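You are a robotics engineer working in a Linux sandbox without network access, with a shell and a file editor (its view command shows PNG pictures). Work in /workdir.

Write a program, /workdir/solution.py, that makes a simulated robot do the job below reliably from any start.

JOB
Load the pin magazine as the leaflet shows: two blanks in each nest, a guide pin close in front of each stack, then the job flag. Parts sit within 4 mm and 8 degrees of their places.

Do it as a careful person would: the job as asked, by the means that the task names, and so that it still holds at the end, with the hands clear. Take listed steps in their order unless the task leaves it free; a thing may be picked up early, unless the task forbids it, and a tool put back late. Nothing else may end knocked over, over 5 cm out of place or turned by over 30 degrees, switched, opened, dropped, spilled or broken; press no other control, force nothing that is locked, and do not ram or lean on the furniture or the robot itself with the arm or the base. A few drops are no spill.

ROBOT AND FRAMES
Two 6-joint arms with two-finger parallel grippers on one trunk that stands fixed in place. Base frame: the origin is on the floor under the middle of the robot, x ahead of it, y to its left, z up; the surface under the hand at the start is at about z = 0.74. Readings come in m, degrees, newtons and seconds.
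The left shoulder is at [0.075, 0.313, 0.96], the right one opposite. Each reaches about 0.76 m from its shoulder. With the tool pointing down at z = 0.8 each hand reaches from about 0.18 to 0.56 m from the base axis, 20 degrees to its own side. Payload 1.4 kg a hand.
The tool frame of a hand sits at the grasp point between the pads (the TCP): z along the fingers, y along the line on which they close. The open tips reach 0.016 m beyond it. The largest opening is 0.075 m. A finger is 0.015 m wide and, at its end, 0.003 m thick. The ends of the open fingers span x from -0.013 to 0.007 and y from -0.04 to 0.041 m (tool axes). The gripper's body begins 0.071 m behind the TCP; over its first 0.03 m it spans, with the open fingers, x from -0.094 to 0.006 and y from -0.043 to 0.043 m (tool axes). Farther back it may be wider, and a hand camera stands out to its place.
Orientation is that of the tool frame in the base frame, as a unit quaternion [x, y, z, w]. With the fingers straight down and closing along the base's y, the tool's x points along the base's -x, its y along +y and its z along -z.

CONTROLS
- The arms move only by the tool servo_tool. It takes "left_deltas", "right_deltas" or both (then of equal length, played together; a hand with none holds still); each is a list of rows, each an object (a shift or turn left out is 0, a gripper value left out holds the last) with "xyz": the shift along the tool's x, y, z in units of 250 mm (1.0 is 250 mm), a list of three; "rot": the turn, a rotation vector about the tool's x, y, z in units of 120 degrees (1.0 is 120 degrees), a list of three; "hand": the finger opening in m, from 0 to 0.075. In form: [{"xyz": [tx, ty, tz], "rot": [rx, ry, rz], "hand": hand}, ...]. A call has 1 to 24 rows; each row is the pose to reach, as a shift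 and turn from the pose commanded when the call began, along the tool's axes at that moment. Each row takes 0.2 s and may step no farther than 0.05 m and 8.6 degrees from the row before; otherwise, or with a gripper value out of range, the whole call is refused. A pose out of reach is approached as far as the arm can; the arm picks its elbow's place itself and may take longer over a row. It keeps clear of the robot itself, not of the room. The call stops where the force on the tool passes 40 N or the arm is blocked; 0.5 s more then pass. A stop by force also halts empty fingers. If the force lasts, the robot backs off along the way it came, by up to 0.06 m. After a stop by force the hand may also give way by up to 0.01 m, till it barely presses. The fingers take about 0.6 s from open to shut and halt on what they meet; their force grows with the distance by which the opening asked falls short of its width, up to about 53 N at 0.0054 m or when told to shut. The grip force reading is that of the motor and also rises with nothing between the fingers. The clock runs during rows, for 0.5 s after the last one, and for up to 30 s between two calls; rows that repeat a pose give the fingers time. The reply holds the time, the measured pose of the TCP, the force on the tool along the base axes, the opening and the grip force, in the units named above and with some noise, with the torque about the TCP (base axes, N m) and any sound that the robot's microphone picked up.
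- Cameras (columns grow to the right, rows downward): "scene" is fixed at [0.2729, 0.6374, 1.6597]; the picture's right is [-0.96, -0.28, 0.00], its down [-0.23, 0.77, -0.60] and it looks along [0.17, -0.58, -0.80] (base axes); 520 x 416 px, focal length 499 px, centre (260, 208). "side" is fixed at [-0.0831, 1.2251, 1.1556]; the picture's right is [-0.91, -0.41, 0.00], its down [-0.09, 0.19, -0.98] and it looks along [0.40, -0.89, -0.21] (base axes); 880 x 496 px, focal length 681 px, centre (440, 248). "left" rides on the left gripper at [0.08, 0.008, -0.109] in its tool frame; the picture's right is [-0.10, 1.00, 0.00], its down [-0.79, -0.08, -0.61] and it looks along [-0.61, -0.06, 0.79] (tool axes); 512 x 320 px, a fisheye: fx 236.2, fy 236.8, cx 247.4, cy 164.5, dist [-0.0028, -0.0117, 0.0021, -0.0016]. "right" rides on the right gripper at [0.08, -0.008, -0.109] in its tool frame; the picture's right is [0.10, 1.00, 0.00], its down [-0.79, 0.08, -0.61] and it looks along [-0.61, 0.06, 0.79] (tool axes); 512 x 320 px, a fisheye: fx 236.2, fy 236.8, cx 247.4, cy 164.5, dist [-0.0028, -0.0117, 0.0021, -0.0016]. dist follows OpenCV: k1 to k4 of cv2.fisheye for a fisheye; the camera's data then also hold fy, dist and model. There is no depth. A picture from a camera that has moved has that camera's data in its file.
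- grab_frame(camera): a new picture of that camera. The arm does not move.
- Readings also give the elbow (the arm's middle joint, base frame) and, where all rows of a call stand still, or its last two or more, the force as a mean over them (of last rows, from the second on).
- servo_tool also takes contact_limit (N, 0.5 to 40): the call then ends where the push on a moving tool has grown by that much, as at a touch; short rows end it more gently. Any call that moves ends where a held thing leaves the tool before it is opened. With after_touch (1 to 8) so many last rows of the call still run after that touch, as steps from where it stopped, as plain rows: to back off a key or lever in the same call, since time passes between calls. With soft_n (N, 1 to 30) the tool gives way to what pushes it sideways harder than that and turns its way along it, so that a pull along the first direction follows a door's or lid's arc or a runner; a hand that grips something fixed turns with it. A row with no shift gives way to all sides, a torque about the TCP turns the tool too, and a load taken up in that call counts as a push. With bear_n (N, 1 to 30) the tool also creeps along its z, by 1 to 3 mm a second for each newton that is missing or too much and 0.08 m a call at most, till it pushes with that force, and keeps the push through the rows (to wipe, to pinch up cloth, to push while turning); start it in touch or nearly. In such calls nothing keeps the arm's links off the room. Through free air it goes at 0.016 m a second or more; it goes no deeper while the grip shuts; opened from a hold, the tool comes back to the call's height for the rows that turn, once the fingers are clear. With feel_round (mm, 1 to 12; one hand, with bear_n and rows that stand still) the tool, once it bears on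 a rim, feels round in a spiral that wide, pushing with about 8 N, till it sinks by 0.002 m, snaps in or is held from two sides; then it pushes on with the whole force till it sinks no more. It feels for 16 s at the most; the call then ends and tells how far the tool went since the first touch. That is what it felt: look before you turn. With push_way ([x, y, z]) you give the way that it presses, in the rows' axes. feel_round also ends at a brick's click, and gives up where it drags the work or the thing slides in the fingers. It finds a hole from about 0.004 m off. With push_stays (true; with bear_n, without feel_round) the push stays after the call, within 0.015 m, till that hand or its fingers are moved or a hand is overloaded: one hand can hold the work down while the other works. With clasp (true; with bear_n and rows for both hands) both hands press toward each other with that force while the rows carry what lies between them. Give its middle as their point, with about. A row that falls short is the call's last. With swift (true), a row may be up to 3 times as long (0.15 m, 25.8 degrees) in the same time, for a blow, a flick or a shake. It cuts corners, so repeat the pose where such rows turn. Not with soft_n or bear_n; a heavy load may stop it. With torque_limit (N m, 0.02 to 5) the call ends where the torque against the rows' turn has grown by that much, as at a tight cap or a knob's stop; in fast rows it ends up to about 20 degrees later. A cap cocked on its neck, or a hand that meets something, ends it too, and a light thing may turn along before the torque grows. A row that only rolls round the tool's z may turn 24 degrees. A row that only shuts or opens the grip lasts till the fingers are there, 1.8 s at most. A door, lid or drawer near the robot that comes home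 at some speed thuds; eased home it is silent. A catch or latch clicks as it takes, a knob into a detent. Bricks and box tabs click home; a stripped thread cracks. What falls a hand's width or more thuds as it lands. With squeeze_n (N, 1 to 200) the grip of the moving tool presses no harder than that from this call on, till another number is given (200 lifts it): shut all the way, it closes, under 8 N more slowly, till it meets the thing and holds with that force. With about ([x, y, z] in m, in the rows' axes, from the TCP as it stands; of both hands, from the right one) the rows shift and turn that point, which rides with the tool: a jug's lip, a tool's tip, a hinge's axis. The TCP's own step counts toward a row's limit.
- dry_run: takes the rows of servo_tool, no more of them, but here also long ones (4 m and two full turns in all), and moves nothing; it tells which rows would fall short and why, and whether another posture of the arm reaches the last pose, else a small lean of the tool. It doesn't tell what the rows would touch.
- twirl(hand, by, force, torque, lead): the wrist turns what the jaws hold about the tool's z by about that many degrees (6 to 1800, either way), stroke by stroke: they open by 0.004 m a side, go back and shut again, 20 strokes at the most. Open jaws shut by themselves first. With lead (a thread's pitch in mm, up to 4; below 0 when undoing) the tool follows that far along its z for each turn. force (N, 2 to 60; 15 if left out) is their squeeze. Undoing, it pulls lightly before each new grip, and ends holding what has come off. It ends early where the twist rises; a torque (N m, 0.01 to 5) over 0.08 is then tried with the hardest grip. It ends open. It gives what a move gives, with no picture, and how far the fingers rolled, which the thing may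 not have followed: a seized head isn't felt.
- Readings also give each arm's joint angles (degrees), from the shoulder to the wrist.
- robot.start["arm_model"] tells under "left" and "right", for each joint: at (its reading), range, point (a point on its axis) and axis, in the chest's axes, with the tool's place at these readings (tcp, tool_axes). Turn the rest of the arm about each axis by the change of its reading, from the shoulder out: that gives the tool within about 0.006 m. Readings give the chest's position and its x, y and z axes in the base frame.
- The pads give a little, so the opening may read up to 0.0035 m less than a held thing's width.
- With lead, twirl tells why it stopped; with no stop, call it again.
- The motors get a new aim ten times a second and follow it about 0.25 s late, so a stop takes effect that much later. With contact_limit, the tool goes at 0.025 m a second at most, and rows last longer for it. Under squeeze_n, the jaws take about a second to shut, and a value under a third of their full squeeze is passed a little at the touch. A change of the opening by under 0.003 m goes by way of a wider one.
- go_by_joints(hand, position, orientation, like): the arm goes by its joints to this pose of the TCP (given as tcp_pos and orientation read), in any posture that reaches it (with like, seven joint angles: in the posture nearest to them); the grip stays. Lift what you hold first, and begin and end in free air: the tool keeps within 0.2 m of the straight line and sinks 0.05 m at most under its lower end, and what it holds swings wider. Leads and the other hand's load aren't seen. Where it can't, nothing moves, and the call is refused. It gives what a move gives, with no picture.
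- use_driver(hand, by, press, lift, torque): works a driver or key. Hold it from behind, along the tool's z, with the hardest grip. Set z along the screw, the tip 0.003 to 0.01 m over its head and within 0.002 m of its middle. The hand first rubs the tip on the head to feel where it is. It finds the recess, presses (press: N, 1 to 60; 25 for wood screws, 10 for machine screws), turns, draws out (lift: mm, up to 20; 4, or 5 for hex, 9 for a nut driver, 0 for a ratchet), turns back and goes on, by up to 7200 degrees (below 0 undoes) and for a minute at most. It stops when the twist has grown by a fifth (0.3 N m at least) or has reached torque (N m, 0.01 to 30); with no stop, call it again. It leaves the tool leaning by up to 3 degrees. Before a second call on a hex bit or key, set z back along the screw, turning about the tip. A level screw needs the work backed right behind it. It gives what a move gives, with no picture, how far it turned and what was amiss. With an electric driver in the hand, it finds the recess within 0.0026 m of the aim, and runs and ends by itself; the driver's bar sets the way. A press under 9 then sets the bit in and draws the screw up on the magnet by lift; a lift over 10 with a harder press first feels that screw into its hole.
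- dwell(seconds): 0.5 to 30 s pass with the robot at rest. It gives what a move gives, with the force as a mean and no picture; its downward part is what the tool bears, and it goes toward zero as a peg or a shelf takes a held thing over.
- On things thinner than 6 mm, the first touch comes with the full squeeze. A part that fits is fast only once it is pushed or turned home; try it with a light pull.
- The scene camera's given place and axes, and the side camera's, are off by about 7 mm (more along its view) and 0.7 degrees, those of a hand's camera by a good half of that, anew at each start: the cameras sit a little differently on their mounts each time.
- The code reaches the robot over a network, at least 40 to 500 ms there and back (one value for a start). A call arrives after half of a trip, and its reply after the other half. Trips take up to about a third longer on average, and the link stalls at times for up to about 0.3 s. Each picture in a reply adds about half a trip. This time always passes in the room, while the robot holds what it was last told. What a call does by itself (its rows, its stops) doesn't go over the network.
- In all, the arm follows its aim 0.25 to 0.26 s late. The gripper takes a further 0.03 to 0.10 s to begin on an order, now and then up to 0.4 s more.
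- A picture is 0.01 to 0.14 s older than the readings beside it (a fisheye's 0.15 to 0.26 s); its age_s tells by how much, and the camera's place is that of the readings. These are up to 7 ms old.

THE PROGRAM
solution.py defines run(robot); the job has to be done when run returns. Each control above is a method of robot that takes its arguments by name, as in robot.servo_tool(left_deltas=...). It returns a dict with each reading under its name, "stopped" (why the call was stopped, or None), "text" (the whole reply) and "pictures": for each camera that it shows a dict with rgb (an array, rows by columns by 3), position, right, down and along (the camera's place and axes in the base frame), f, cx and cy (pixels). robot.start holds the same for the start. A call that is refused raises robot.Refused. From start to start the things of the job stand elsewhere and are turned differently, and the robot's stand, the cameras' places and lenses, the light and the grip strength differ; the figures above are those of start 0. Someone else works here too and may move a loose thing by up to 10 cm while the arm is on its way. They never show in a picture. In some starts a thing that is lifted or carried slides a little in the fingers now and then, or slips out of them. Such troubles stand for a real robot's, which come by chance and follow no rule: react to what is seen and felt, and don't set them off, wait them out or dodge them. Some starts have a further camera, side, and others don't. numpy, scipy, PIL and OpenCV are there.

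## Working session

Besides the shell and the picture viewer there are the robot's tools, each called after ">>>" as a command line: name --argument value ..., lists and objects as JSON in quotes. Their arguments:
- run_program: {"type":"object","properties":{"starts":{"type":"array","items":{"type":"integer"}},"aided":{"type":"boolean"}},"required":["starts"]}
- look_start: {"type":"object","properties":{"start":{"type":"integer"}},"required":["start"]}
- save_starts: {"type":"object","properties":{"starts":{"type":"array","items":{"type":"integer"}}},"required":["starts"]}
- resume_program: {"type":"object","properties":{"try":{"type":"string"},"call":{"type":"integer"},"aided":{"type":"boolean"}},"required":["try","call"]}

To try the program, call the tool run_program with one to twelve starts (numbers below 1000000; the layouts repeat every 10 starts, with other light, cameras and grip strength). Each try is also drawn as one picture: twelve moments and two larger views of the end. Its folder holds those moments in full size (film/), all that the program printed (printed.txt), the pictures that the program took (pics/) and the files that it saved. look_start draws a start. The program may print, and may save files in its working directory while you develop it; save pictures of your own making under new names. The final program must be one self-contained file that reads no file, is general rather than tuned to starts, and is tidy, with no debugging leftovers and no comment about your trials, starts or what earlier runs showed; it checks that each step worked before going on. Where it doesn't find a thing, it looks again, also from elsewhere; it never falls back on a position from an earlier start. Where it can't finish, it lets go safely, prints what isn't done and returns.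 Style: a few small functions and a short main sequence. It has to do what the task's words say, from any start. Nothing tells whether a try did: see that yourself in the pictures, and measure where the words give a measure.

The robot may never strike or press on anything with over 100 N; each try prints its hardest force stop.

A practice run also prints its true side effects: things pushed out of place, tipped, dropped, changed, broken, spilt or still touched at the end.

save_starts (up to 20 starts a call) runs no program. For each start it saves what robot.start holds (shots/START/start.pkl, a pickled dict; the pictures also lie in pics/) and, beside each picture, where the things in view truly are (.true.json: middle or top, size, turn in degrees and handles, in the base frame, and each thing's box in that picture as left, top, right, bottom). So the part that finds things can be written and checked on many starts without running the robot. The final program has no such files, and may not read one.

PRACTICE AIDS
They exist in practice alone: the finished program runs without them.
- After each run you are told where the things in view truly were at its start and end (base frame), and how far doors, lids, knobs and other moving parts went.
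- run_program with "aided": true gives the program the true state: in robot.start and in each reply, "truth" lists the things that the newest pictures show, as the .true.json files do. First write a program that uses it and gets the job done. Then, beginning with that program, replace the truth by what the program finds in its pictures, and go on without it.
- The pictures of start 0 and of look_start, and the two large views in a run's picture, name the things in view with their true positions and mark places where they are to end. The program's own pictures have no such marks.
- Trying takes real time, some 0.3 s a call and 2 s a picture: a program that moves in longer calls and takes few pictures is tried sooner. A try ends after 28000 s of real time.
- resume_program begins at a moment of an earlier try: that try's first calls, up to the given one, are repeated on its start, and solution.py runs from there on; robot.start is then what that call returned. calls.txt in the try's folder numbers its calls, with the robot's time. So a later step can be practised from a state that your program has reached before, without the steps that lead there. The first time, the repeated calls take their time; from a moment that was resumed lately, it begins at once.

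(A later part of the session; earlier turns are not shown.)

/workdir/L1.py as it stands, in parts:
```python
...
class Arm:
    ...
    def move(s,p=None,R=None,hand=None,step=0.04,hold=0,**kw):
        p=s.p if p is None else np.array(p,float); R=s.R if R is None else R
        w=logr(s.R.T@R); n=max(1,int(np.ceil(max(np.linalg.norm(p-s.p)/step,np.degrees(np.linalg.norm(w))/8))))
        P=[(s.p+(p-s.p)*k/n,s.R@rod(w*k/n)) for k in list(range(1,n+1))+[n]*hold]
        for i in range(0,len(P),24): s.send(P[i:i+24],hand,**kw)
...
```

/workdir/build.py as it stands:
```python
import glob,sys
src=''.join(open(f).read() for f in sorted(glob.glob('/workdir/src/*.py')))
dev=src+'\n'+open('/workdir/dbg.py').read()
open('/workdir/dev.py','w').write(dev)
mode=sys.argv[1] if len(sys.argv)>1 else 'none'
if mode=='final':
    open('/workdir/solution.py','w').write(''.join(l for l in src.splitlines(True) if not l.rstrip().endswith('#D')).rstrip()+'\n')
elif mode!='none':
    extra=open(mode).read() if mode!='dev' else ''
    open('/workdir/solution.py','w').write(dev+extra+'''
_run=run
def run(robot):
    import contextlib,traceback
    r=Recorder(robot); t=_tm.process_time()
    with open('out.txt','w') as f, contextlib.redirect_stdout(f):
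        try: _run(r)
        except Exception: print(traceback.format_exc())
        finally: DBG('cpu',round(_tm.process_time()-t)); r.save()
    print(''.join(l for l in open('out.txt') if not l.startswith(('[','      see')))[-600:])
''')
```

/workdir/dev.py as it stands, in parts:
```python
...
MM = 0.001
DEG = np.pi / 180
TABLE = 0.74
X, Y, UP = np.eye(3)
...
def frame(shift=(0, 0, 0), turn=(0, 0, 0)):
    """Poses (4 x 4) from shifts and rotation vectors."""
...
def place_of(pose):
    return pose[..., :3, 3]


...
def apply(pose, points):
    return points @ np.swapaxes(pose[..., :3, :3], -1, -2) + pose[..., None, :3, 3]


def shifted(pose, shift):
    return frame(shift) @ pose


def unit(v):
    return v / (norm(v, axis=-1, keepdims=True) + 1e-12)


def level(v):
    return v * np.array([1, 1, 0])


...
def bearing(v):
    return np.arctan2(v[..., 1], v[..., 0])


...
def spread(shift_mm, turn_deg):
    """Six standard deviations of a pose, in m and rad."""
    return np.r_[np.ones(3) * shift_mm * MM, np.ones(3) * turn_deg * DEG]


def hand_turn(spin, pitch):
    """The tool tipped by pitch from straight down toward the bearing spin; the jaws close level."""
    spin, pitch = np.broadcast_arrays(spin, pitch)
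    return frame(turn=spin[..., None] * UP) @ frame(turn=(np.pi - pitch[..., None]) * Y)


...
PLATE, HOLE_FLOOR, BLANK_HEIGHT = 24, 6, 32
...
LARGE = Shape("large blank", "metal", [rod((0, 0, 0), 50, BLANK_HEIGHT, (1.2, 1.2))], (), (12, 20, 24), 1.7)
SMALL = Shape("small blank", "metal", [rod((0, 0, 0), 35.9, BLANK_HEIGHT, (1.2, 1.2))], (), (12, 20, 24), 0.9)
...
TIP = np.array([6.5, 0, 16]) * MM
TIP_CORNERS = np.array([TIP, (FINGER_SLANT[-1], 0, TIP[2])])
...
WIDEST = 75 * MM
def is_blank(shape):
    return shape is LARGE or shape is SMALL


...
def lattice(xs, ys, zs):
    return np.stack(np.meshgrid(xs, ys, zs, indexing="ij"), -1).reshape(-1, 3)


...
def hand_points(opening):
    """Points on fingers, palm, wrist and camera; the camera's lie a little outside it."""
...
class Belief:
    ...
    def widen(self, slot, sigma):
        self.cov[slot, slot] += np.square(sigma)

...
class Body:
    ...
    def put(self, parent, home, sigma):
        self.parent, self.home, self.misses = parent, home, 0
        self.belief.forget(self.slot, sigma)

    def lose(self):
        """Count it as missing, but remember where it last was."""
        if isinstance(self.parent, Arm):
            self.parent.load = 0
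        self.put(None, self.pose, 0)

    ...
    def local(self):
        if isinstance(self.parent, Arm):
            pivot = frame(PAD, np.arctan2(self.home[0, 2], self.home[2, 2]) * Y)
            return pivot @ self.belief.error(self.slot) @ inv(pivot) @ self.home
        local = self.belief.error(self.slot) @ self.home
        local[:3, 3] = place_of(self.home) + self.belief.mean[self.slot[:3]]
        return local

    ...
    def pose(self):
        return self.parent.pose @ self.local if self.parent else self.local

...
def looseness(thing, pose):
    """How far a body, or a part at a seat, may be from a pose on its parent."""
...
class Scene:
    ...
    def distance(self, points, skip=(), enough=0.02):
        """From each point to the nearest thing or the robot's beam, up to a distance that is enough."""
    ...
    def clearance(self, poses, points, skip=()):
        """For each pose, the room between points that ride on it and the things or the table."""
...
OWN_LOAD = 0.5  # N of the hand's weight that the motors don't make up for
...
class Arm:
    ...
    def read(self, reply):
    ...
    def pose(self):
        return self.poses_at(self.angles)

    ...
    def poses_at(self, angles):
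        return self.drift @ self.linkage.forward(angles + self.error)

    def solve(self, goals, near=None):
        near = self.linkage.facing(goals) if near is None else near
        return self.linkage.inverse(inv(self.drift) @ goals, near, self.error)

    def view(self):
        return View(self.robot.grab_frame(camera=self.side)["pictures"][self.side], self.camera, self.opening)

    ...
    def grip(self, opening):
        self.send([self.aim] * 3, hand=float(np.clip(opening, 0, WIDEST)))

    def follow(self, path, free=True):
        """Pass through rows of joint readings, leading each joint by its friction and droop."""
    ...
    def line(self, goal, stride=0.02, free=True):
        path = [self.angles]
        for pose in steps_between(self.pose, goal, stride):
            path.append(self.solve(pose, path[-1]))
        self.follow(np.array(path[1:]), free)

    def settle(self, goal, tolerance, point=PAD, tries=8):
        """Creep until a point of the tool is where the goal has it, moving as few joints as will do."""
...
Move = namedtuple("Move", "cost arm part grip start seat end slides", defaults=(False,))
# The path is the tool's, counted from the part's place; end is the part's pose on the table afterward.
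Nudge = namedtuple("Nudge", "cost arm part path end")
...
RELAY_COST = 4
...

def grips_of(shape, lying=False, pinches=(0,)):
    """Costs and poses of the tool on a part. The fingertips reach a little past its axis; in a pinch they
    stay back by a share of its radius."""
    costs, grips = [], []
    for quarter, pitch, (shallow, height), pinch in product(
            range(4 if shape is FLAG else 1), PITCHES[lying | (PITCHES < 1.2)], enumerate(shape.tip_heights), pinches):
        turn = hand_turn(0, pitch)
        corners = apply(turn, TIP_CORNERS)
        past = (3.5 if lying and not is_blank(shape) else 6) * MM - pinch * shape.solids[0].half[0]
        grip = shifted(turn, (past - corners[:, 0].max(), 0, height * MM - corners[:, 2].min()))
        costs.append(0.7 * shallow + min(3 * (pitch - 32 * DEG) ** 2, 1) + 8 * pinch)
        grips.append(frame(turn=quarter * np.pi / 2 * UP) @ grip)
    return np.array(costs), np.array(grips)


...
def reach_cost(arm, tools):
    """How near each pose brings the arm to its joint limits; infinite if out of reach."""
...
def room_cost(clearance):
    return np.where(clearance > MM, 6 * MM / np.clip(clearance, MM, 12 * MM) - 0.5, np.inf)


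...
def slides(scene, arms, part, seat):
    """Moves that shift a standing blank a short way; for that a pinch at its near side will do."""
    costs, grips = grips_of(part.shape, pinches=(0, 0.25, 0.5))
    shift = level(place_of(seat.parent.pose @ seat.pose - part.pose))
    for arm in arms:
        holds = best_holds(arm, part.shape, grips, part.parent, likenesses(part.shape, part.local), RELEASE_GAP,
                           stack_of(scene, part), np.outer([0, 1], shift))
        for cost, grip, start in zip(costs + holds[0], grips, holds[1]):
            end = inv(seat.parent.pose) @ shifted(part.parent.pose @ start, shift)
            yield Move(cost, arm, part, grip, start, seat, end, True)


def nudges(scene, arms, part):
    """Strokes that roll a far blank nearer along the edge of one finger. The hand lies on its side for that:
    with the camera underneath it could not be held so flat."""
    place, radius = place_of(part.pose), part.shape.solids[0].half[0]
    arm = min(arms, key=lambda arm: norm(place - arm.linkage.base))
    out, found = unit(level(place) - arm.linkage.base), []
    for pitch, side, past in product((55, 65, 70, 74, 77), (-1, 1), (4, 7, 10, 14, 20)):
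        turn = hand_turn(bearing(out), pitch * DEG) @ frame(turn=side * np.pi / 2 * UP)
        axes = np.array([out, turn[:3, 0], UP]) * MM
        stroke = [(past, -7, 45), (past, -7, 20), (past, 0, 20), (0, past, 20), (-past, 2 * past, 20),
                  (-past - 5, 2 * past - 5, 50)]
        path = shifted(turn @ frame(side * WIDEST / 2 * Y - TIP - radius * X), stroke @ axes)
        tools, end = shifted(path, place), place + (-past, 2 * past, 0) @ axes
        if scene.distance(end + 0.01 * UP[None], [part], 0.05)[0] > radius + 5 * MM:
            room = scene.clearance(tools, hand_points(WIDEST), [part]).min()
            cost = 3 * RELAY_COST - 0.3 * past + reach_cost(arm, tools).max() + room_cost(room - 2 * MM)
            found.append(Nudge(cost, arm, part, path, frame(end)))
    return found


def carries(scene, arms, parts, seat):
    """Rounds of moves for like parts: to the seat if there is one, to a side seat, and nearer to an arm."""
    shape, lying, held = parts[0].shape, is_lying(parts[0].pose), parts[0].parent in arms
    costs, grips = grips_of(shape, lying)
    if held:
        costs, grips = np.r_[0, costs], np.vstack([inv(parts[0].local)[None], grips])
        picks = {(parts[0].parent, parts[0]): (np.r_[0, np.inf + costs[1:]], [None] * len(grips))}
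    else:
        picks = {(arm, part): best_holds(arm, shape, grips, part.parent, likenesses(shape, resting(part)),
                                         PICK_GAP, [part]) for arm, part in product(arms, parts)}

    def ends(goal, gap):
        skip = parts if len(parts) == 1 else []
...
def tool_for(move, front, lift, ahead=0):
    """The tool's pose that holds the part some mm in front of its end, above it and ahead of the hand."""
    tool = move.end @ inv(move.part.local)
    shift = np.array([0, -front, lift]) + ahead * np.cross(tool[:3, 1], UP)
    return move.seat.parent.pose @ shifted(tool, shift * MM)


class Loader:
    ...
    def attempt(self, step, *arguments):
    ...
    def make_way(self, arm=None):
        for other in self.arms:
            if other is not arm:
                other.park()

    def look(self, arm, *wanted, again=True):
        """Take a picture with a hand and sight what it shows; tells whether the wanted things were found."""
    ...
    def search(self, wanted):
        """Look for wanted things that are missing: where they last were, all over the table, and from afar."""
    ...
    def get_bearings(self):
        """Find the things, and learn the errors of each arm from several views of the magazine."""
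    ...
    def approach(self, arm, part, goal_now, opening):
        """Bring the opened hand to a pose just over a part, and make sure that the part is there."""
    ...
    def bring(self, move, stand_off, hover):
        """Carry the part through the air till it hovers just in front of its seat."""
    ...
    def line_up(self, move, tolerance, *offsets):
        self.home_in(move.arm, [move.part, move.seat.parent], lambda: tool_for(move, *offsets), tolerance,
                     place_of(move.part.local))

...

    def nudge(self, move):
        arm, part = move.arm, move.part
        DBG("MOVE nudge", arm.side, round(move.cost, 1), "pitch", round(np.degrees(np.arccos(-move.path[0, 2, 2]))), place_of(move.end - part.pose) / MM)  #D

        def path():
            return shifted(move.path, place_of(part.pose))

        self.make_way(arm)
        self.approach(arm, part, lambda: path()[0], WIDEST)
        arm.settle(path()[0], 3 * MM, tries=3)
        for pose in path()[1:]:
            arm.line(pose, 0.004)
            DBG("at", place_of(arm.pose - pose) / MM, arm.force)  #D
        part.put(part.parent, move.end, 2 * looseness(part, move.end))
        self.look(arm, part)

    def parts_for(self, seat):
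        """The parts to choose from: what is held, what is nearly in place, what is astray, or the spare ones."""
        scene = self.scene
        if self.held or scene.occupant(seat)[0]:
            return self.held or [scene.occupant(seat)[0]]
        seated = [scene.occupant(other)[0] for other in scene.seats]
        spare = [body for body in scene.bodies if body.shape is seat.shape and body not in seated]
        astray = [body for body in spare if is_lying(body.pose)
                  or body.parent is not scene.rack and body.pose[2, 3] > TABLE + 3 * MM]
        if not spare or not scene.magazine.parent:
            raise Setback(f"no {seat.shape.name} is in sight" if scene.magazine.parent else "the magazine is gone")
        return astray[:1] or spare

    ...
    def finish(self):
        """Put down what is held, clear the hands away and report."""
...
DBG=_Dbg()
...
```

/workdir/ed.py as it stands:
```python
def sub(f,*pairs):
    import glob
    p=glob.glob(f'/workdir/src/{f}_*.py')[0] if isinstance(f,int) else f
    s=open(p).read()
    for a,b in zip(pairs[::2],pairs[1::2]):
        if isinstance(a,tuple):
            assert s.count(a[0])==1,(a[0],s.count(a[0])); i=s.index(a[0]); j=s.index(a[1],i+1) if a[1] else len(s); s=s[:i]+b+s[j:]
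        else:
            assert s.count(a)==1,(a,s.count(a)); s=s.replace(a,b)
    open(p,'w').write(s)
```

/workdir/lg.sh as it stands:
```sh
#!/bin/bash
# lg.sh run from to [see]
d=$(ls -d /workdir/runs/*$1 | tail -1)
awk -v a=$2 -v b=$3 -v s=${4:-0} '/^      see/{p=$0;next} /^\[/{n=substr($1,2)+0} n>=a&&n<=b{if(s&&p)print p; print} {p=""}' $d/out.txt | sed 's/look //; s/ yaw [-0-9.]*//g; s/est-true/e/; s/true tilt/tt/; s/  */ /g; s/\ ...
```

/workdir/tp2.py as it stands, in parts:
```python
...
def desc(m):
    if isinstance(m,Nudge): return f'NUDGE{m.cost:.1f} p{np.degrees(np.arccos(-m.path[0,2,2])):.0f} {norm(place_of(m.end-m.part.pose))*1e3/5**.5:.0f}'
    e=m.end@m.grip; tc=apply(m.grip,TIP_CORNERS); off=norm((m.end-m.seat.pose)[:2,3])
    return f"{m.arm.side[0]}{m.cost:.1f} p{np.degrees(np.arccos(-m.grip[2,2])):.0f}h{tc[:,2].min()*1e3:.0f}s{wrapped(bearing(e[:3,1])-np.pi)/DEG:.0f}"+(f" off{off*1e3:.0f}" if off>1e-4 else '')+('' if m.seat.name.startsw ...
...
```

```bash
cd /workdir && cat > x3.py <<'E'
def run(robot):
    L=Loader(robot); L.get_bearings(); arm=L.arms[1]; sc=L.scene
    L.make_way(arm)
    def G(part,short,h=0):
        out=unit(level(place_of(part.pose))-arm.linkage.base); turn=hand_turn(bearing(out),57*DEG); c=apply(turn,TIP_CORNERS)
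        return shifted(turn,place_of(part.pose)+(-short*MM-(c@out).max())*out+((20+h)*MM-c[:,2].min())*UP)
    for shape,shorts in ((LARGE,(4,7,10,13)),(SMALL,(3,5,7,9))):
      B=[b for b in sc.bodies if b.shape is shape]
      part=min(B,key=lambda b:reach_cost(arm,G(b,-25)[None])[0]+room_cost(sc.clearance(np.array([G(b,s) for s in (0,20,40)]),hand_points(.07),[b]).min()))
      tr=lambda: [(round(norm(np.subtract(t['centre'][:2],(.06,-.3)))*1e3),t['centre'][2],t['tilt']) for t in DBG.truth if t['name']==part.shape.name and norm(t['centre'][:2]-part.pose[:2,3])<.04]
      for force in (6,200):
       for short in shorts:
        out=unit(level(place_of(part.pose))-arm.linkage.base); g=lambda h=0:G(part,short,h); w=2*shape.solids[0].half[0]
        if reach_cost(arm,g()[None])[0]>9 or sc.clearance(g(),hand_points(.07),[part])<.003: DBG('far',short); continue
        L.approach(arm,part,lambda:g(25),w+.012); arm.line(g(),.01); L.attempt(L.home_in,arm,[part],g,1*MM); b=tr(); s=((apply(arm.pose,TIP_CORNERS)-place_of(part.pose))@out).max()/MM
        arm.read(robot.servo_tool(right_deltas=[{'hand':0.}]*6,squeeze_n=force)); o=arm.opening; arm.view(); m=tr()
        arm.line(shifted(arm.pose,-.008*out+.008*UP),.003,free=False); arm.view(); DBG('pinched',force,round(s,1),o,arm.opening,b,m,tr()); o=arm.opening
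        arm.grip(w+.015); arm.line(shifted(arm.pose,.04*UP),.01); part.lose(); L.look(arm); L.search(sc.things)
        if o<.01: break
    L.finish()
E
python build.py x3.py
```

```text
(no output)
```

>>> run_program --starts '[32]' --aided true

```text
start 32: the program ran to its end; ended at 256 s after 176 calls; force stops 0; side effects: none; picture: runs/023_start32/film.png
truly, at the start (base frame, m): pin magazine middle [0.461, -0.067, 0.789], turned -160.0 degrees; large blank middle [0.657, -0.24, 0.756], turned -127.0 degrees; large blank middle [0.614, -0.502, 0.756], turned -57.0 degrees; small blank middle [0.485, -0.282, 0.756], turned -143.0 degrees; small blank middle [0.7, -0.329, 0.756], turned -69.0 degrees; small blank middle [0.551, -0.226, 0.756], turned -48.0 degrees; small blank middle [0.538, -0.425, 0.756], turned -48.0 degrees; large blank middle [0.705, -0.412, 0.756], turned 3.0 degrees; large blank middle [0.621, -0.4, 0.756], turned 32.0 degrees; guide pin middle [0.426, 0.29, 0.792], turned -56.0 degrees; guide pin middle [0.451, 0.252, 0.792], turned -56.0 degrees; guide pin middle [0.476, 0.215, 0.792], turned -56.0 degrees; guide pin middle [0.468, 0.318, 0.792], turned -56.0 degrees; job flag middle [0.518, 0.243, 0.781], turned -56.0 degrees; pin rack middle [0.472, 0.266, 0.753], turned -56.0 degrees
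truly, at the end (base frame, m): pin magazine middle [0.461, -0.067, 0.789], turned -160.0 degrees; large blank middle [0.657, -0.24, 0.756], turned -127.0 degrees; large blank middle [0.648, -0.511, 0.756], turned -110.0 degrees; small blank middle [0.481, -0.28, 0.756], turned -179.0 degrees; small blank middle [0.7, -0.329, 0.756], turned -69.0 degrees; small blank middle [0.551, -0.226, 0.756], turned -48.0 degrees; small blank middle [0.538, -0.425, 0.756], turned -48.0 degrees; large blank middle [0.705, -0.412, 0.756], turned 3.0 degrees; large blank middle [0.621, -0.4, 0.756], turned 32.0 degrees; guide pin middle [0.426, 0.29, 0.792], turned -56.0 degrees; guide pin middle [0.451, 0.252, 0.792], turned -56.0 degrees; guide pin middle [0.476, 0.215, 0.792], turned -56.0 degrees; guide pin middle [0.468, 0.318, 0.792], turned -56.0 degrees; job flag middle [0.518, 0.243, 0.781], turned -56.0 degrees
Not done: the lower blank of nest 1, the lower blank of nest 4, the lower blank of nest 2, the lower blank of nest 3, the upper blank of nest 1, the upper blank of nest 4, the upper blank of nest 2, the upper blank of nest 3, the guide pin of nest 1, the guide pin of nest 4, the guide pin of nest 2, the guide pin of nest 3, the job flag.
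```

```bash
cd /workdir && ./lg.sh 023_start32 20 999 0 130 | grep -v -E "FOUND|(left|right) (est|F)|Not done" | head -40
```

```text
[44] pinched 6 -3.7 0.0493 0.0493 [(590, 0.756, 0)] [(590, 0.756, 0)] [(578, 0.756, 0)]
[60] pinched 6 -7.9 0.0237 0.0 [(578, 0.756, 0)] [(596, 0.756, 0)] [(598, 0.756, 0)]
[75] pinched 200 -3.8 0.0485 0.0485 [(598, 0.756, 0)] [(598, 0.756, 0)] [(588, 0.756, 0)]
[92] pinched 200 -6.7 0.0 0.0 [(588, 0.756, 0)] [] []
[108] pinched 6 -3.1 0.0353 0.0351 [(425, 0.756, 0)] [(425, 0.756, 0)] [(413, 0.761, 0)]
[120] REPLY {'stopped': 'stopped in row 4 (right hand): the held thing left the tool; the commanded pose is now the measured one',
[123] pinched 6 -5.2 0.0229 0.0 [(412, 0.756, 0)] [(424, 0.756, 0)] [(427, 0.756, 0)]
[139] pinched 200 -2.6 0.0347 0.0347 [(427, 0.756, 0)] [(427, 0.756, 0)] [(415, 0.76, 1)]
[155] pinched 200 -5.3 0.0336 0.0336 [(412, 0.756, 0)] [(412, 0.756, 0)] [(400, 0.761, 1)]
[171] pinched 200 -7.1 0.0 0.0 [(398, 0.756, 0)] [(421, 0.756, 0)] [(421, 0.756, 0)]
[176] cpu 34
```

```bash
cd /workdir && export OMP_NUM_THREADS=1 OPENBLAS_NUM_THREADS=1 && python - <<'E'
from ed import sub
sub(4,("def nudges(scene, arms, part):","def carries("),'''def nudges(scene, arms, part):
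    """Turns of the wrist that sweep a far blank nearer with the edge of one finger. The hand is rolled for
    that: with the camera underneath it could not be held flat enough."""
    place, radius = place_of(part.pose), part.shape.solids[0].half[0]
    arm = min(arms, key=lambda arm: norm(place - arm.linkage.base))
    for pitch, roll, side, hook in product((60, 70, 78), (60, 85), (-1, 1), (-5, 0, 8, 16)):
        axes = frame(turn=(bearing(place - arm.linkage.base) + side * hook * DEG) * UP)
        hand = hand_turn(0, pitch * DEG) @ frame(turn=side * roll * DEG * UP) @ frame(side * WIDEST / 2 * Y - TIP)
        tips = lattice(np.arange(5, 18, 2) * MM, [-side * (radius + 5 * MM)], [19 * MM])
        starts = axes @ shifted(hand, tips)
        costs = 4 * RELAY_COST - 0.3 * (hook + tips[:, 0] / MM) + reach_cost(arm, shifted(starts, place))
        start, sweep = starts[costs.argmin()], np.outer(np.arange(0, 31, 2) * -side * DEG, np.eye(6)[4])
        tools = arm.poses_at(arm.solve(shifted(start, place)) + sweep)
        passed = level(place_of(tools @ inv(start) @ axes @ frame((4 * MM, -side * 5 * MM, 0)))) + TABLE * UP
        room = min(scene.clearance(tools, hand_points(WIDEST), [part]).min(),
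                   scene.distance(passed + 0.01 * UP, [part], 0.05).min() - radius)
        yield Nudge(costs.min() + room_cost(room - 3 * MM), arm, part, start, sweep, frame(passed[-1]))


''',
("# The path is the tool's","\nPITCHES"),'''# Start is the tool's pose from the part's place, sweep the changes of the joints, end the part's pose after it.
Nudge = namedtuple("Nudge", "cost arm part start sweep end")
''',
"pinches=(0, 0.25, 0.5)","pasts=(6, 0)",
"def grips_of(shape, lying=False, pinches=(0,)):","def grips_of(shape, lying=False, pasts=(6,)):",
("    \"\"\"Costs and poses of the tool on a part.","    costs, grips = [], []"),'    """Costs and poses of the tool on a part, with the fingertips some mm past its axis."""\n',
"(shallow, height), pinch in product(","(shallow, height), past in product(",
"enumerate(shape.tip_heights), pinches):","enumerate(shape.tip_heights), pasts):",
"        past = (3.5 if lying and not is_blank(shape) else 6) * MM - pinch * shape.solids[0].half[0]\n","",
"(past - corners[:, 0].max(), 0,","(past * MM - corners[:, 0].max(), 0,",
" + 8 * pinch)"," + (pasts[0] - past) / 3)",
"grips_of(shape, lying)\n","grips_of(shape, lying, (3.5,) if lying and not is_blank(shape) else (6,))\n",
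"for that a pinch at its near side will do","for that the very fingertips will do")
sub(5,("    def nudge(self, move):","    def parts_for("),'''    def nudge(self, move):
        arm, part = move.arm, move.part
        DBG("MOVE nudge", arm.side, round(move.cost, 1), "pitch", round(np.degrees(np.arccos(-move.start[2, 2]))), "roll", round(np.degrees(np.arcsin(move.start[2, 1]))), place_of(move.end - part.pose) / MM)  #D

        def start(lift=0.0):
            return shifted(move.start, place_of(part.pose) + lift * UP)

        self.make_way(arm)
        self.approach(arm, part, lambda: start(0.03), WIDEST)
        arm.settle(start(0.03), 3 * MM, tries=3)
        arm.line(start(), 0.005)
        arm.settle(start(), 2 * MM, tries=3)
        arm.follow(arm.angles + move.sweep, free=False)
        arm.line(shifted(arm.pose, 0.04 * UP), 0.008)
        part.put(part.parent, move.end, 2 * looseness(part, move.end))
        self.look(arm, part)
        DBG("nudged", place_of(part.pose - move.end) / MM)  #D

''')
sub('tp2.py',"m.path[0,2,2]","m.start[2,2]","{norm(place_of(m.end-m.part.pose))*1e3/5**.5:.0f}","{(place_of(m.end-m.part.pose)*1e3).round()}")
E
python build.py dev; python tp2.py '[4,7]'
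```

```text
4 20 r0.0 p35h12s0 | r0.2 p45h12s0 | r0.9 p45h12s0 | r0.9 p45h12s0 | r0.2 p45h12s0 | NUDGE12.2 p78 [-34.  79.   0.] | r1.0 p56h12s0 | r0.9 p45h12s0 | r1.6 p52h12s0 | l1.2 p35h77s0 | r1.2 p45h77s0 | l1.1 p35h77s0 | r1.4 p52h77s0 | l0.3 p45h46s0
7 34 r0.1 p35h12s0 | l6.2 p52h12s-40 off7 | l4.0 p45h12s-40 SLIDE0 | r1.1 p52h12s0 | r4.8 p56h20s-10 off0 | r0.1 p35h12s0 | r10.4 p52h12s-60 a free spot[ 0.48 -0.05] | l6.0 p45h12s-40 off7 | l4.1 p52h12s-40 SLIDE0 | r1.1 p52h12s0 | r5.1 p59h20s-10 off0 | l1.5 p35h77s-180 | l1.9 p45h77s-160 | l1.5 p35h77s-180 | l1.5 p35h77s-180 | l3.0 p0h46s0
```

>>> resume_program --try "015_start24" --call 152 --aided true

```text
start 24: the program ran to its end; ended at 905 s after 420 calls; force stops 0; side effects: none; picture: runs/024_start24/film.png
truly, at the start (base frame, m): pin magazine middle [0.531, -0.073, 0.789], turned -72.0 degrees; large blank middle [0.506, -0.316, 0.756], turned -86.0 degrees; large blank middle [0.696, -0.495, 0.756], turned -178.0 degrees; small blank middle [0.433, -0.359, 0.756], turned -63.0 degrees; small blank middle [0.717, -0.265, 0.756], turned -21.0 degrees; small blank middle [0.732, -0.188, 0.756], turned -44.0 degrees; small blank middle [0.523, -0.412, 0.756], turned -21.0 degrees; large blank middle [0.797, -0.378, 0.756], turned 13.0 degrees; large blank middle [0.687, -0.419, 0.756], turned 16.0 degrees; guide pin middle [0.466, 0.303, 0.792], turned -100.0 degrees; guide pin middle [0.458, 0.259, 0.792], turned -100.0 degrees; guide pin middle [0.45, 0.214, 0.792], turned -100.0 degrees; guide pin middle [0.515, 0.294, 0.792], turned -100.0 degrees; job flag middle [0.499, 0.205, 0.781], turned -100.0 degrees; pin rack middle [0.482, 0.254, 0.753], turned -100.0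 degrees
truly, at the end (base frame, m): pin magazine middle [0.531, -0.073, 0.789], turned -72.0 degrees; large blank middle [0.5, 0.053, 0.78], turned -68.0 degrees; large blank middle [0.5, 0.052, 0.812], turned -139.0 degrees; small blank middle [0.536, -0.026, 0.78], turned -34.0 degrees; small blank middle [0.536, -0.026, 0.812], turned -13.0 degrees; small blank middle [0.564, -0.108, 0.812], turned -64.0 degrees; small blank middle [0.563, -0.108, 0.78], turned 7.0 degrees; large blank middle [0.582, -0.192, 0.812], turned 42.0 degrees; large blank middle [0.582, -0.192, 0.78], turned 64.0 degrees; guide pin middle [0.47, 0.042, 0.792], turned -82.0 degrees; guide pin middle [0.512, -0.034, 0.792], turned -71.0 degrees; guide pin middle [0.551, -0.203, 0.792], turned -124.0 degrees; guide pin middle [0.539, -0.116, 0.792], turned -102.0 degrees; job flag middle [0.497, -0.085, 0.781], turned -74.0 degrees
Setback: the guide pin is no longer between the fingers.
Setback: the right arm stopped: stopped in row 2 (right hand): the held thing left the tool; the commanded pose is now the measured one.
Setback: the guide pin does not go into its hole.
The magazine is loaded.
```

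```bash
cd /workdir && ./lg.sh 024_start24 0 80 0 150 | grep -v -E "FOUND|(left|right) F|Not done" | head -20; grep -E "depth|SETB|MOVE" runs/024_start24/out.txt | cut -c1-110
```

```text
[4] survey 5
[28] MOVE nudge right 14.4 pitch 78 roll -58 [-45.3 -75. 0.]
[32] right est [372.7 156.7 16.] tilt 0.0 | e [0.4 -2. -0.] tt 0 F [0.9 -0.3 0.3]
[34] right est [373.1 156.9 16.] tilt 0.0 | e [0.8 -1.9 -0.] tt 0 F [-5.4 0.3 1.6]
[41] right est [430. 90.4 16.] tilt 0.0 | e [-12.5 -22.4 -0.] tt 0 F [5.3 -0.2 -3.1]
[42] right est [442.5 99.4 16.] tilt 0.0 | e [-0. -13.4 -0.] tt 0 F [5.3 -0.2 -3.1]
[42] nudged [11.3 -8.7 0.]
[42] MOVE nudge right 10.5 pitch 78 roll 58 [-32.4 80. 0.]
[47] right est [439. 105. 16.] tilt 0.0 | e [-3.6 -7.8 -0.] tt 0 F [-5.9 1.9 0.8]
[49] right est [442.2 109.1 16.] tilt 0.0 | e [-0.3 -3.7 -0.] tt 0 F [-5.4 2.2 2.4]
[57] right est [360.4 131.7 16.] tilt 0.0 | e [-0.7 -2.3 -0.] tt 0 F [5.4 -1. -1.4]
[57] nudged [33.4 7.4 0.]
[57] MOVE the upper blank of nest 4 right 2.9 pitch 59 spin 0 tip [0.6 0. 20.] off [0. 0. 0.]
[61] right est [360.4 131.7 16.] tilt 0.0 | e [-0.7 -2.3 -0.] tt 0 F [-0.4 0.6 0.1]
[63] right est [361.8 133.6 16.] tilt 0.0 | e [0.8 -0.4 -0.] tt 0 F [-3.4 0.4 1.4]
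[66] right est [361.7 133.7 16.] tilt 0.0 | e [0.6 -0.3 -0.] tt 0 F [-3. 0.4 2.3]
[67] closed 0.0488 [-3.4 1. 1.9]
[71] right est [132.3 -10.7 140.4] tilt 0.5 | e [-0.3 -1.2 -0.6] tt 0 F [2.2 0.7 -2.6]
[73] right est [128. -11.3 84.3] tilt 0.1 | e [-0.1 -1.2 0.3] tt 0 F [0.3 -0.1 0.2]
[78] right est [129.3 9.8 75.3] tilt 0.9 | e [-0.2 -0.6 0.3] tt 1 F [-0.6 -0.9 -0.7]
[28] MOVE nudge right 14.4 pitch 78 roll -58 [-45.3 -75.    0. ]
[42] MOVE nudge right 10.5 pitch 78 roll 58 [-32.4  80.    0. ]
[57] MOVE the upper blank of nest 4 right 2.9  pitch 59 spin 0 tip [ 0.6  0.  20. ] off [0. 0. 0.]
[83] MOVE the upper blank of nest 2 right 0.9  pitch 45 spin 0 tip [-1.4  0.  12. ] off [0. 0. 0.]
[112] MOVE the upper blank of nest 3 right 2.7  pitch 56 spin 0 tip [ 0.1  0.  12. ] off [0. 0. 0.]
[140] MOVE the guide pin of nest 1 left 1.2  pitch 35 spin 0 tip [-2.6  0.  77. ] off [0. 0. 6.]
[164] depth -0.8 [ -0.1   0.3 -10.3]
[167] MOVE the guide pin of nest 4 right 1.1  pitch 45 spin 0 tip [-1.4  0.  77. ] off [0. 0. 6.]
[181] SETBACK work_on the guide pin is no longer between the fingers
[182] SETBACK grip the right arm stopped: stopped in row 2 (right hand): the held thing left the tool; the com
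[188] MOVE the guide pin of nest 4 right 1.1  pitch 45 spin 0 tip [-1.4  0.  77. ] off [0. 0. 6.]
[215] depth -0.8 [ 0.   0.7 -2.7]
[221] depth -2.3 [ 0.  -1.3 -2.5]
[252] depth 0.7 [-0.3  1.5 -2. ]
[269] depth -3.8 [-0.2  0.6 -2.8]
[278] depth 2.2 [ 0.2  2.7 -2.4]
[280] SETBACK work_on the guide pin does not go into its hole
[281] MOVE the guide pin of nest 4 right 0.4  pitch 53 spin 0 tip [ 2.   0.  78.6] off [0. 0. 6.]
[296] depth -0.8 [ 0.5  2.1 -2.2]
[302] depth -2.3 [  0.2  -0.2 -10.9]
[305] MOVE the guide pin of nest 2 left 1.2  pitch 35 spin 0 tip [-2.6  0.  77. ] off [0. 0. 6.]
[352] depth -0.8 [-0.3 -0.2 -9.4]
[355] MOVE the guide pin of nest 3 left 1.6  pitch 52 spin -20 tip [-0.5  0.  77. ] off [0. 0. 6.]
[379] depth -0.8 [ -0.5  -0.2 -12.7]
[382] MOVE the job flag left 0.3  pitch 45 spin -90 tip [-0.  -1.4 46. ] off [0. 0. 0.]
[404] depth -0.8 [ -0.1   1.4 -14.7]
```

```bash
cd /workdir && cat > t26.py <<'E'
import numpy as np
def sim(past,hook,off,mu,R=25,ratio=0,short=0):
    h=np.radians(hook); rot=lambda a:np.array([[np.cos(a),-np.sin(a)],[np.sin(a),np.cos(a)]])
    c=np.zeros(2); tip=rot(h)@[past-short,-R-5]; P=tip-rot(h)@[180,off]; B=np.array([-750.,0]); out=[]; d=np.radians(.05); a=h
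    for i in range(801):
        if i%100==0: out.append(750-np.linalg.norm(c-B))
        u=rot(a)[:,0]; s=min((c-tip)@u,0); q=tip+s*u; n=c-q; L=np.linalg.norm(n); n/=L; t=np.array([-n[1],n[0]])
        mv=lambda x: B+rot(d*ratio)@(P+rot(d)@(x-P)-B)
        v=mv(q)-q
        if L<=R and v@n>0: c=c+(v@n)*n+np.clip(v@t/2,-mu*(v@n),mu*(v@n))*t
        tip,P,a=mv(tip),mv(P),a+d*(1+ratio)
    return np.round(out[2:]),round(c[1])
for past,hook in ((7,0),(11,-5),(13,8),(17,0),(17,16)):
  for mu,short in ((.25,0),(.15,0),(.25,4)):
    print(past,hook,mu,short,*sim(past,hook,24.5,mu,short=short),'|',*sim(past,hook,24.5,mu,ratio=.2,short=short))
E
python t26.py; ./lg.sh 024_start24 167 222 1 150 | grep -v FOUND | head -70
```

```text
7 0 0.25 0 [ 4.  7. 10. 11.  9.  8.  8.] 75 | [ 5.  9. 13. 16. 14. 10. 10.] 163
7 0 0.15 0 [4. 7. 9. 8. 6. 6. 6.] 71 | [ 5.  9. 13. 15. 11.  8.  8.] 157
7 0 0.25 4 [3. 5. 3. 1. 1. 1. 1.] 57 | [ 3.  4.  0. -4. -4. -4. -4.] 108
11 -5 0.25 0 [ 2.  4.  7. 10. 12. 10.  9.] 94 | [ 1.  4.  8. 11. 13.  9.  7.] 184
11 -5 0.15 0 [ 2.  4.  7. 10.  9.  6.  6.] 89 | [ 1.  4.  8. 11. 12.  5.  4.] 178
11 -5 0.25 4 [2. 4. 5. 5. 2. 2. 2.] 76 | [ 1.  3.  3. -2. -5. -5. -5.] 134
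13 8 0.25 0 [ 7. 13. 20. 27. 33. 37. 37.] 94 | [10. 17. 26. 36. 47. 59. 72.] 178
13 8 0.15 0 [ 7. 13. 20. 27. 32. 33. 32.] 91 | [10. 17. 26. 36. 47. 59. 72.] 178
13 8 0.25 4 [ 7. 13. 19. 24. 25. 25. 25.] 81 | [10. 18. 26. 36. 48. 60. 73.] 181
17 0 0.25 0 [ 4.  8. 12. 18. 24. 30. 34.] 105 | [ 5.  9. 15. 23. 31. 41. 52.] 192
17 0 0.15 0 [ 4.  8. 12. 18. 24. 30. 31.] 105 | [ 5.  9. 15. 23. 31. 41. 52.] 192
17 0 0.25 4 [ 4.  8. 12. 17. 22. 24. 22.] 99 | [ 5.  9. 15. 23. 32. 41. 52.] 196
17 16 0.25 0 [10. 18. 26. 36. 46. 56. 63.] 89 | [15. 24. 35. 47. 60. 73. 87.] 158
17 16 0.15 0 [10. 18. 26. 36. 46. 55. 60.] 90 | [15. 24. 35. 47. 60. 73. 88.] 158
17 16 0.25 4 [10. 18. 27. 36. 44. 50. 50.] 87 | [15. 25. 36. 48. 61. 74. 89.] 160
 see ma0.86/0.9/269 ra0.99/0.5/73 gu!0.73/1.0/51 gu!0.71/0.9/55 gu0.73/1.0/51 la0.98/0.5/62 la1.00/0.3/30 sm0.89/0.3/47 sm0.93/0.3/28 sm0.91/0.4/32
[167] left est [-129.3 -21.3 51.1] tilt 0.3 | e [-1.1 1.1 -0.9] tt 0 F [0.6 0.1 -2.5]
[167] MOVE the guide pin of nest 4 right 1.1 pitch 45 spin 0 tip [-1.4 0. 77.] off [0. 0. 6.]
 see ra1.00/0.4/68 gu0.93/0.3/56 jo0.98/0.5/41 gu0.94/0.4/51 gu1.00/0.5/34
[173] right est [-298.7 14.4 52.] tilt 0.1 | e [-0.7 2.8 -0.] tt 0 F [-3.5 -5.4 -0.2]
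 see ra1.00/0.5/74 gu0.97/0.4/61 gu0.94/0.3/51 jo0.93/0.5/42 gu0.96/0.4/24
[175] right est [-298.7 14.5 52.] tilt 0.1 | e [-0.7 2.8 -0.] tt 0 F [0.8 0.1 2.2]
 see (3.7) (1.0) (1.2) (1.2) ma0.89/0.3/35 ra0.99/0.4/111 gu0.96/0.3/67 gu0.98/0.2/41 jo0.94/0.5/47
[179] right est [-298.7 14.5 52.] tilt 0.1 | e [-0.7 2.8 -0.] tt 0 F [0. 0. -0.3]
[180] closed 0.0108 [-0.1 -0.6 0.3]
[181] SETBACK work_on the guide pin is no longer between the fingers
Setback: the guide pin is no longer between the fingers.
[182] REPLY {'stopped': 'stopped in row 2 (right hand): the held thing left the tool; the commanded pose is now the measured one', 'stopped in row 2 (
[182] SETBACK grip the right arm stopped: stopped in row 2 (right hand): the held thing left the tool; the commanded pose is now the measured one
Setback: the right arm stopped: stopped in row 2 (right hand): the held thing left the tool; the commanded pose is now the measured one.
 see ma0.91/1.0/216 ra1.00/0.2/83 gu0.88/0.6/40 jo1.00/0.3/16 gu0.92/0.6/36 la0.82/0.2/28 gu0.76/0.5/33 gu!0.21/0.2/19 gu!0.50/0.3/28 gu!0.45/0.4/31 g
[188] left F [-3.4 0.8 -1.1]
[188] MOVE the guide pin of nest 4 right 1.1 pitch 45 spin 0 tip [-1.4 0. 77.] off [0. 0. 6.]
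 see ma1.00/0.3/14 ra0.99/0.6/74 gu0.93/0.5/58 gu0.96/0.4/51 jo0.95/0.5/41 gu1.00/0.5/26
[193] right est [-298.6 14.3 52.] tilt 0.3 | e [-0.3 3.6 -0.] tt 0 F [-0.7 -1.1 -0.3]
 see ma0.94/0.3/18 ra1.00/0.6/88 gu0.97/0.4/62 gu0.94/0.3/48 jo0.98/0.5/42 gu1.00/0.2/22
[195] right est [-298.6 14.3 52.] tilt 0.3 | e [-0.3 3.6 -0.] tt 0 F [2.6 4. 0.4]
 see (2.6) (2.3) (2.6) (2.0) (1.6) (0.2) ma0.84/0.5/38 ra1.00/0.3/113 gu0.97/0.4/67 gu0.98/0.2/41 jo0.94/0.5/47
[201] right est [-298.5 14.4 52.] tilt 0.2 | e [-0.3 3.7 -0.] tt 0 F [-2.8 -2.9 0.5]
[202] closed 0.0104 [1.4 2.3 0.]
 see ma0.93/0.9/135 ra1.00/0.2/18 gu0.95/0.8/91 la0.96/0.3/27 sm0.85/0.5/40 sm1.00/0.1/28
[206] right est [129.2 -30.6 175.9] tilt 0.6 | e [-1. -0.9 -0.1] tt 1 F [2.9 0.9 0.]
 see ma0.94/0.6/253 gu!0.77/0.3/91 gu!0.77/0.3/91 gu0.77/0.3/91 la0.86/0.0/56 la0.97/0.3/33 sm0.94/0.3/48 sm1.00/0.4/31 sm0.94/0.4/34
[208] right est [129.3 -30.3 84.2] tilt 0.5 | e [-0.9 -0.6 0.2] tt 1 F [-0.4 1. 0.9]
 see (6.5) (2.3) (1.4) (0.8) ma0.92/0.6/262 gu0.87/0.6/91 la0.90/0.2/59 la0.97/0.2/33 sm0.98/0.4/50 sm0.94/0.4/31 sm0.94/0.2/35
[213] right est [129. -23.6 75.6] tilt 0.5 | e [-0.2 -0.5 0.6] tt 1 F [-0.6 0.4 -0.8]
 see ma0.93/0.9/261 gu0.84/0.4/87 la0.93/0.4/58 la1.00/0.4/37 sm0.98/0.3/52 sm0.97/0.5/32 sm1.00/0.3/36
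[215] right est [129.2 -21.1 67.3] tilt 0.5 | e [-0.9 -0.9 0.3] tt 1 F [-2.1 0.3 4.9]
[215] depth -0.8 [0. 0.7 -2.7]
 see ma0.90/0.9/257 gu0.88/1.2/93 la0.93/0.5/57 la0.97/0.1/36 sm0.94/0.5/50 sm0.97/0.4/31 sm0.97/0.4/36
[217] right est [128.8 -24.6 71.5] tilt 2.7 | e [-0.7 -2.5 0.5] tt 0 F [0.3 0.1 -2.7]
 see (4.0) (0.8) ma0.93/0.4/261 gu0.83/0.3/93 la0.97/0.4/59 la0.97/0.1/37 sm1.00/0.2/50 sm1.00/0.4/31 sm1.00/0.2/36
[219] right est [128.9 -23.3 76.1] tilt 0.1 | e [-0.9 -2.1 0.1] tt 2 F [2.5 -0.4 -0.5]
 see ma0.92/1.1/260 gu0.85/0.2/89 la0.93/0.0/59 la1.00/0.2/38 sm1.00/0.2/52 sm0.94/0.4/32 sm1.00/0.2/36
[221] right est [128.9 -22.9 67.5] tilt 0.3 | e [-0.9 -1.8 0.5] tt 2 F [-2.9 -0.3 4.2]
[221] depth -2.3 [0. -1.3 -2.5]
```

```bash
cd /workdir && export OMP_NUM_THREADS=1 OPENBLAS_NUM_THREADS=1 && python - <<'E'
from ed import sub
sub(4,"np.arange(0, 31, 2)","np.arange(0, 21, 2)","frame((4 * MM, -side * 5 * MM, 0))","frame((10 * MM, -side * 5 * MM, 0))")
sub(3,"def follow(self, path, free=True):","def follow(self, path, free=True, push=0):",
'leading each joint by its friction and droop."""','leading each joint by its friction and droop; push is in N, down."""',
"(OWN_LOAD + self.load)","(OWN_LOAD + self.load - push)",
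"def line(self, goal, stride=0.02, free=True):","def line(self, goal, stride=0.02, free=True, push=0):",
"self.follow(np.array(path[1:]), free)","self.follow(np.array(path[1:]), free, push)")
sub(5,"""        part.put(part.parent, move.end, 2 * looseness(part, move.end))
        self.look(arm, part)
""","""        part.put(None, move.end, 0)
        self.look(arm)
        self.search([part])
""")
E
cat > x2.py <<'E'
def _insert(self, move):
    arm, part, plate = move.arm, move.part, move.seat.parent
    rim=PLATE - move.end[2, 3] / MM; hover=rim+5
    self.bring(move, 8, hover)
    def foot():
        self.look(arm, part, plate); return place_of(inv(plate.pose @ move.seat.pose) @ part.pose) / MM + [0, 0, HOLE_FLOOR - PLATE]
    for k,(ahead,aside,push) in enumerate(((0,0,2),(1.5,0,2),(-1.5,0,2),(0,1.5,2),(0,-1.5,2),(1.5,0,3),(0,1.5,3),(0,0,2))):
        t=move.end@inv(part.local); m=move._replace(end=shifted(move.end,aside*MM*level(t[:3,1])))
        if k:
            arm.line(tool_for(m,0,hover+2),.005,free=False); self.scene.belief.widen(part.slot, spread(0, (0, 1, 0))); self.look(arm,part,plate)
        self.line_up(m,.8*MM,0,hover,ahead)
        arm.line(tool_for(m,0,rim-4,ahead),.003,free=False); a=foot()
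        arm.line(tool_for(m,0,rim-4,ahead),free=False,push=push); b=foot(); F=arm.force
        arm.line(tool_for(move,0,0),.003,free=False); c=foot()
        DBG('TRIAL',part.shape.name[:3],ahead,aside,push,a,b[2:],F,c[2:],round(np.degrees(np.arccos(-part.local[2,2])),1))
Loader.insert=_insert
def run(robot):
    L=Loader(robot); L.get_bearings()
    for seat in [L.scene.seats[i] for i in (9,11,12)]:
        L.attempt(L.work_on,seat) or L.attempt(L.recover)
    L.finish()
E
python build.py x2.py
```

```text
(no output)
```

>>> run_program --starts '[32,24]' --aided true

```text
start 32: the program ran to its end; ended at 425 s after 345 calls; force stops 0; side effects: none; picture: runs/025_start32/film.png
truly, at the start (base frame, m): pin magazine middle [0.461, -0.067, 0.789], turned -160.0 degrees; large blank middle [0.657, -0.24, 0.756], turned -127.0 degrees; large blank middle [0.614, -0.502, 0.756], turned -57.0 degrees; small blank middle [0.485, -0.282, 0.756], turned -143.0 degrees; small blank middle [0.7, -0.329, 0.756], turned -69.0 degrees; small blank middle [0.551, -0.226, 0.756], turned -48.0 degrees; small blank middle [0.538, -0.425, 0.756], turned -48.0 degrees; large blank middle [0.705, -0.412, 0.756], turned 3.0 degrees; large blank middle [0.621, -0.4, 0.756], turned 32.0 degrees; guide pin middle [0.426, 0.29, 0.792], turned -56.0 degrees; guide pin middle [0.451, 0.252, 0.792], turned -56.0 degrees; guide pin middle [0.476, 0.215, 0.792], turned -56.0 degrees; guide pin middle [0.468, 0.318, 0.792], turned -56.0 degrees; job flag middle [0.518, 0.243, 0.781], turned -56.0 degrees; pin rack middle [0.472, 0.266, 0.753], turned -56.0 degrees
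truly, at the end (base frame, m): pin magazine middle [0.461, -0.067, 0.789], turned -160.0 degrees; large blank middle [0.657, -0.24, 0.756], turned -127.0 degrees; large blank middle [0.614, -0.502, 0.756], turned -57.0 degrees; small blank middle [0.485, -0.282, 0.756], turned -143.0 degrees; small blank middle [0.7, -0.329, 0.756], turned -69.0 degrees; small blank middle [0.551, -0.226, 0.756], turned -48.0 degrees; small blank middle [0.538, -0.425, 0.756], turned -48.0 degrees; large blank middle [0.705, -0.412, 0.756], turned 3.0 degrees; large blank middle [0.621, -0.4, 0.756], turned 32.0 degrees; guide pin middle [0.419, -0.077, 0.792], turned -103.0 degrees; guide pin middle [0.451, 0.252, 0.792], turned -56.0 degrees; guide pin middle [0.476, 0.215, 0.792], turned -56.0 degrees; guide pin middle [0.333, -0.092, 0.792], turned -109.0 degrees; job flag middle [0.449, -0.034, 0.781], turned -159.0 degrees
Not done: the lower blank of nest 1, the lower blank of nest 4, the lower blank of nest 2, the lower blank of nest 3, the upper blank of nest 1, the upper blank of nest 4, the upper blank of nest 2, the upper blank of nest 3, the guide pin of nest 1, the guide pin of nest 2.

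start 24: the program ran to its end; ended at 532 s after 416 calls; force stops 0; side effects: none; picture: runs/025_start24/film.png
truly, at the start (base frame, m): pin magazine middle [0.531, -0.073, 0.789], turned -72.0 degrees; large blank middle [0.506, -0.316, 0.756], turned -86.0 degrees; large blank middle [0.696, -0.495, 0.756], turned -178.0 degrees; small blank middle [0.433, -0.359, 0.756], turned -63.0 degrees; small blank middle [0.717, -0.265, 0.756], turned -21.0 degrees; small blank middle [0.732, -0.188, 0.756], turned -44.0 degrees; small blank middle [0.523, -0.412, 0.756], turned -21.0 degrees; large blank middle [0.797, -0.378, 0.756], turned 13.0 degrees; large blank middle [0.687, -0.419, 0.756], turned 16.0 degrees; guide pin middle [0.466, 0.303, 0.792], turned -100.0 degrees; guide pin middle [0.458, 0.259, 0.792], turned -100.0 degrees; guide pin middle [0.45, 0.214, 0.792], turned -100.0 degrees; guide pin middle [0.515, 0.294, 0.792], turned -100.0 degrees; job flag middle [0.499, 0.205, 0.781], turned -100.0 degrees; pin rack middle [0.482, 0.254, 0.753], turned -100.0 degrees
truly, at the end (base frame, m): pin magazine middle [0.531, -0.073, 0.789], turned -72.0 degrees; large blank middle [0.506, -0.316, 0.756], turned -86.0 degrees; large blank middle [0.696, -0.495, 0.756], turned -178.0 degrees; small blank middle [0.433, -0.359, 0.756], turned -63.0 degrees; small blank middle [0.717, -0.265, 0.756], turned -21.0 degrees; small blank middle [0.732, -0.188, 0.756], turned -44.0 degrees; small blank middle [0.523, -0.412, 0.756], turned -21.0 degrees; large blank middle [0.797, -0.378, 0.756], turned 13.0 degrees; large blank middle [0.687, -0.419, 0.756], turned 16.0 degrees; guide pin middle [0.466, 0.303, 0.792], turned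 -100.0 degrees; guide pin middle [0.539, -0.116, 0.792], turned -130.0 degrees; guide pin middle [0.566, -0.197, 0.792], turned -128.0 degrees; guide pin middle [0.515, 0.294, 0.792], turned -100.0 degrees; job flag middle [0.497, -0.085, 0.781], turned -72.0 degrees
Not done: the lower blank of nest 1, the lower blank of nest 4, the lower blank of nest 2, the lower blank of nest 3, the upper blank of nest 1, the upper blank of nest 4, the upper blank of nest 2, the upper blank of nest 3, the guide pin of nest 1, the guide pin of nest 2.
```

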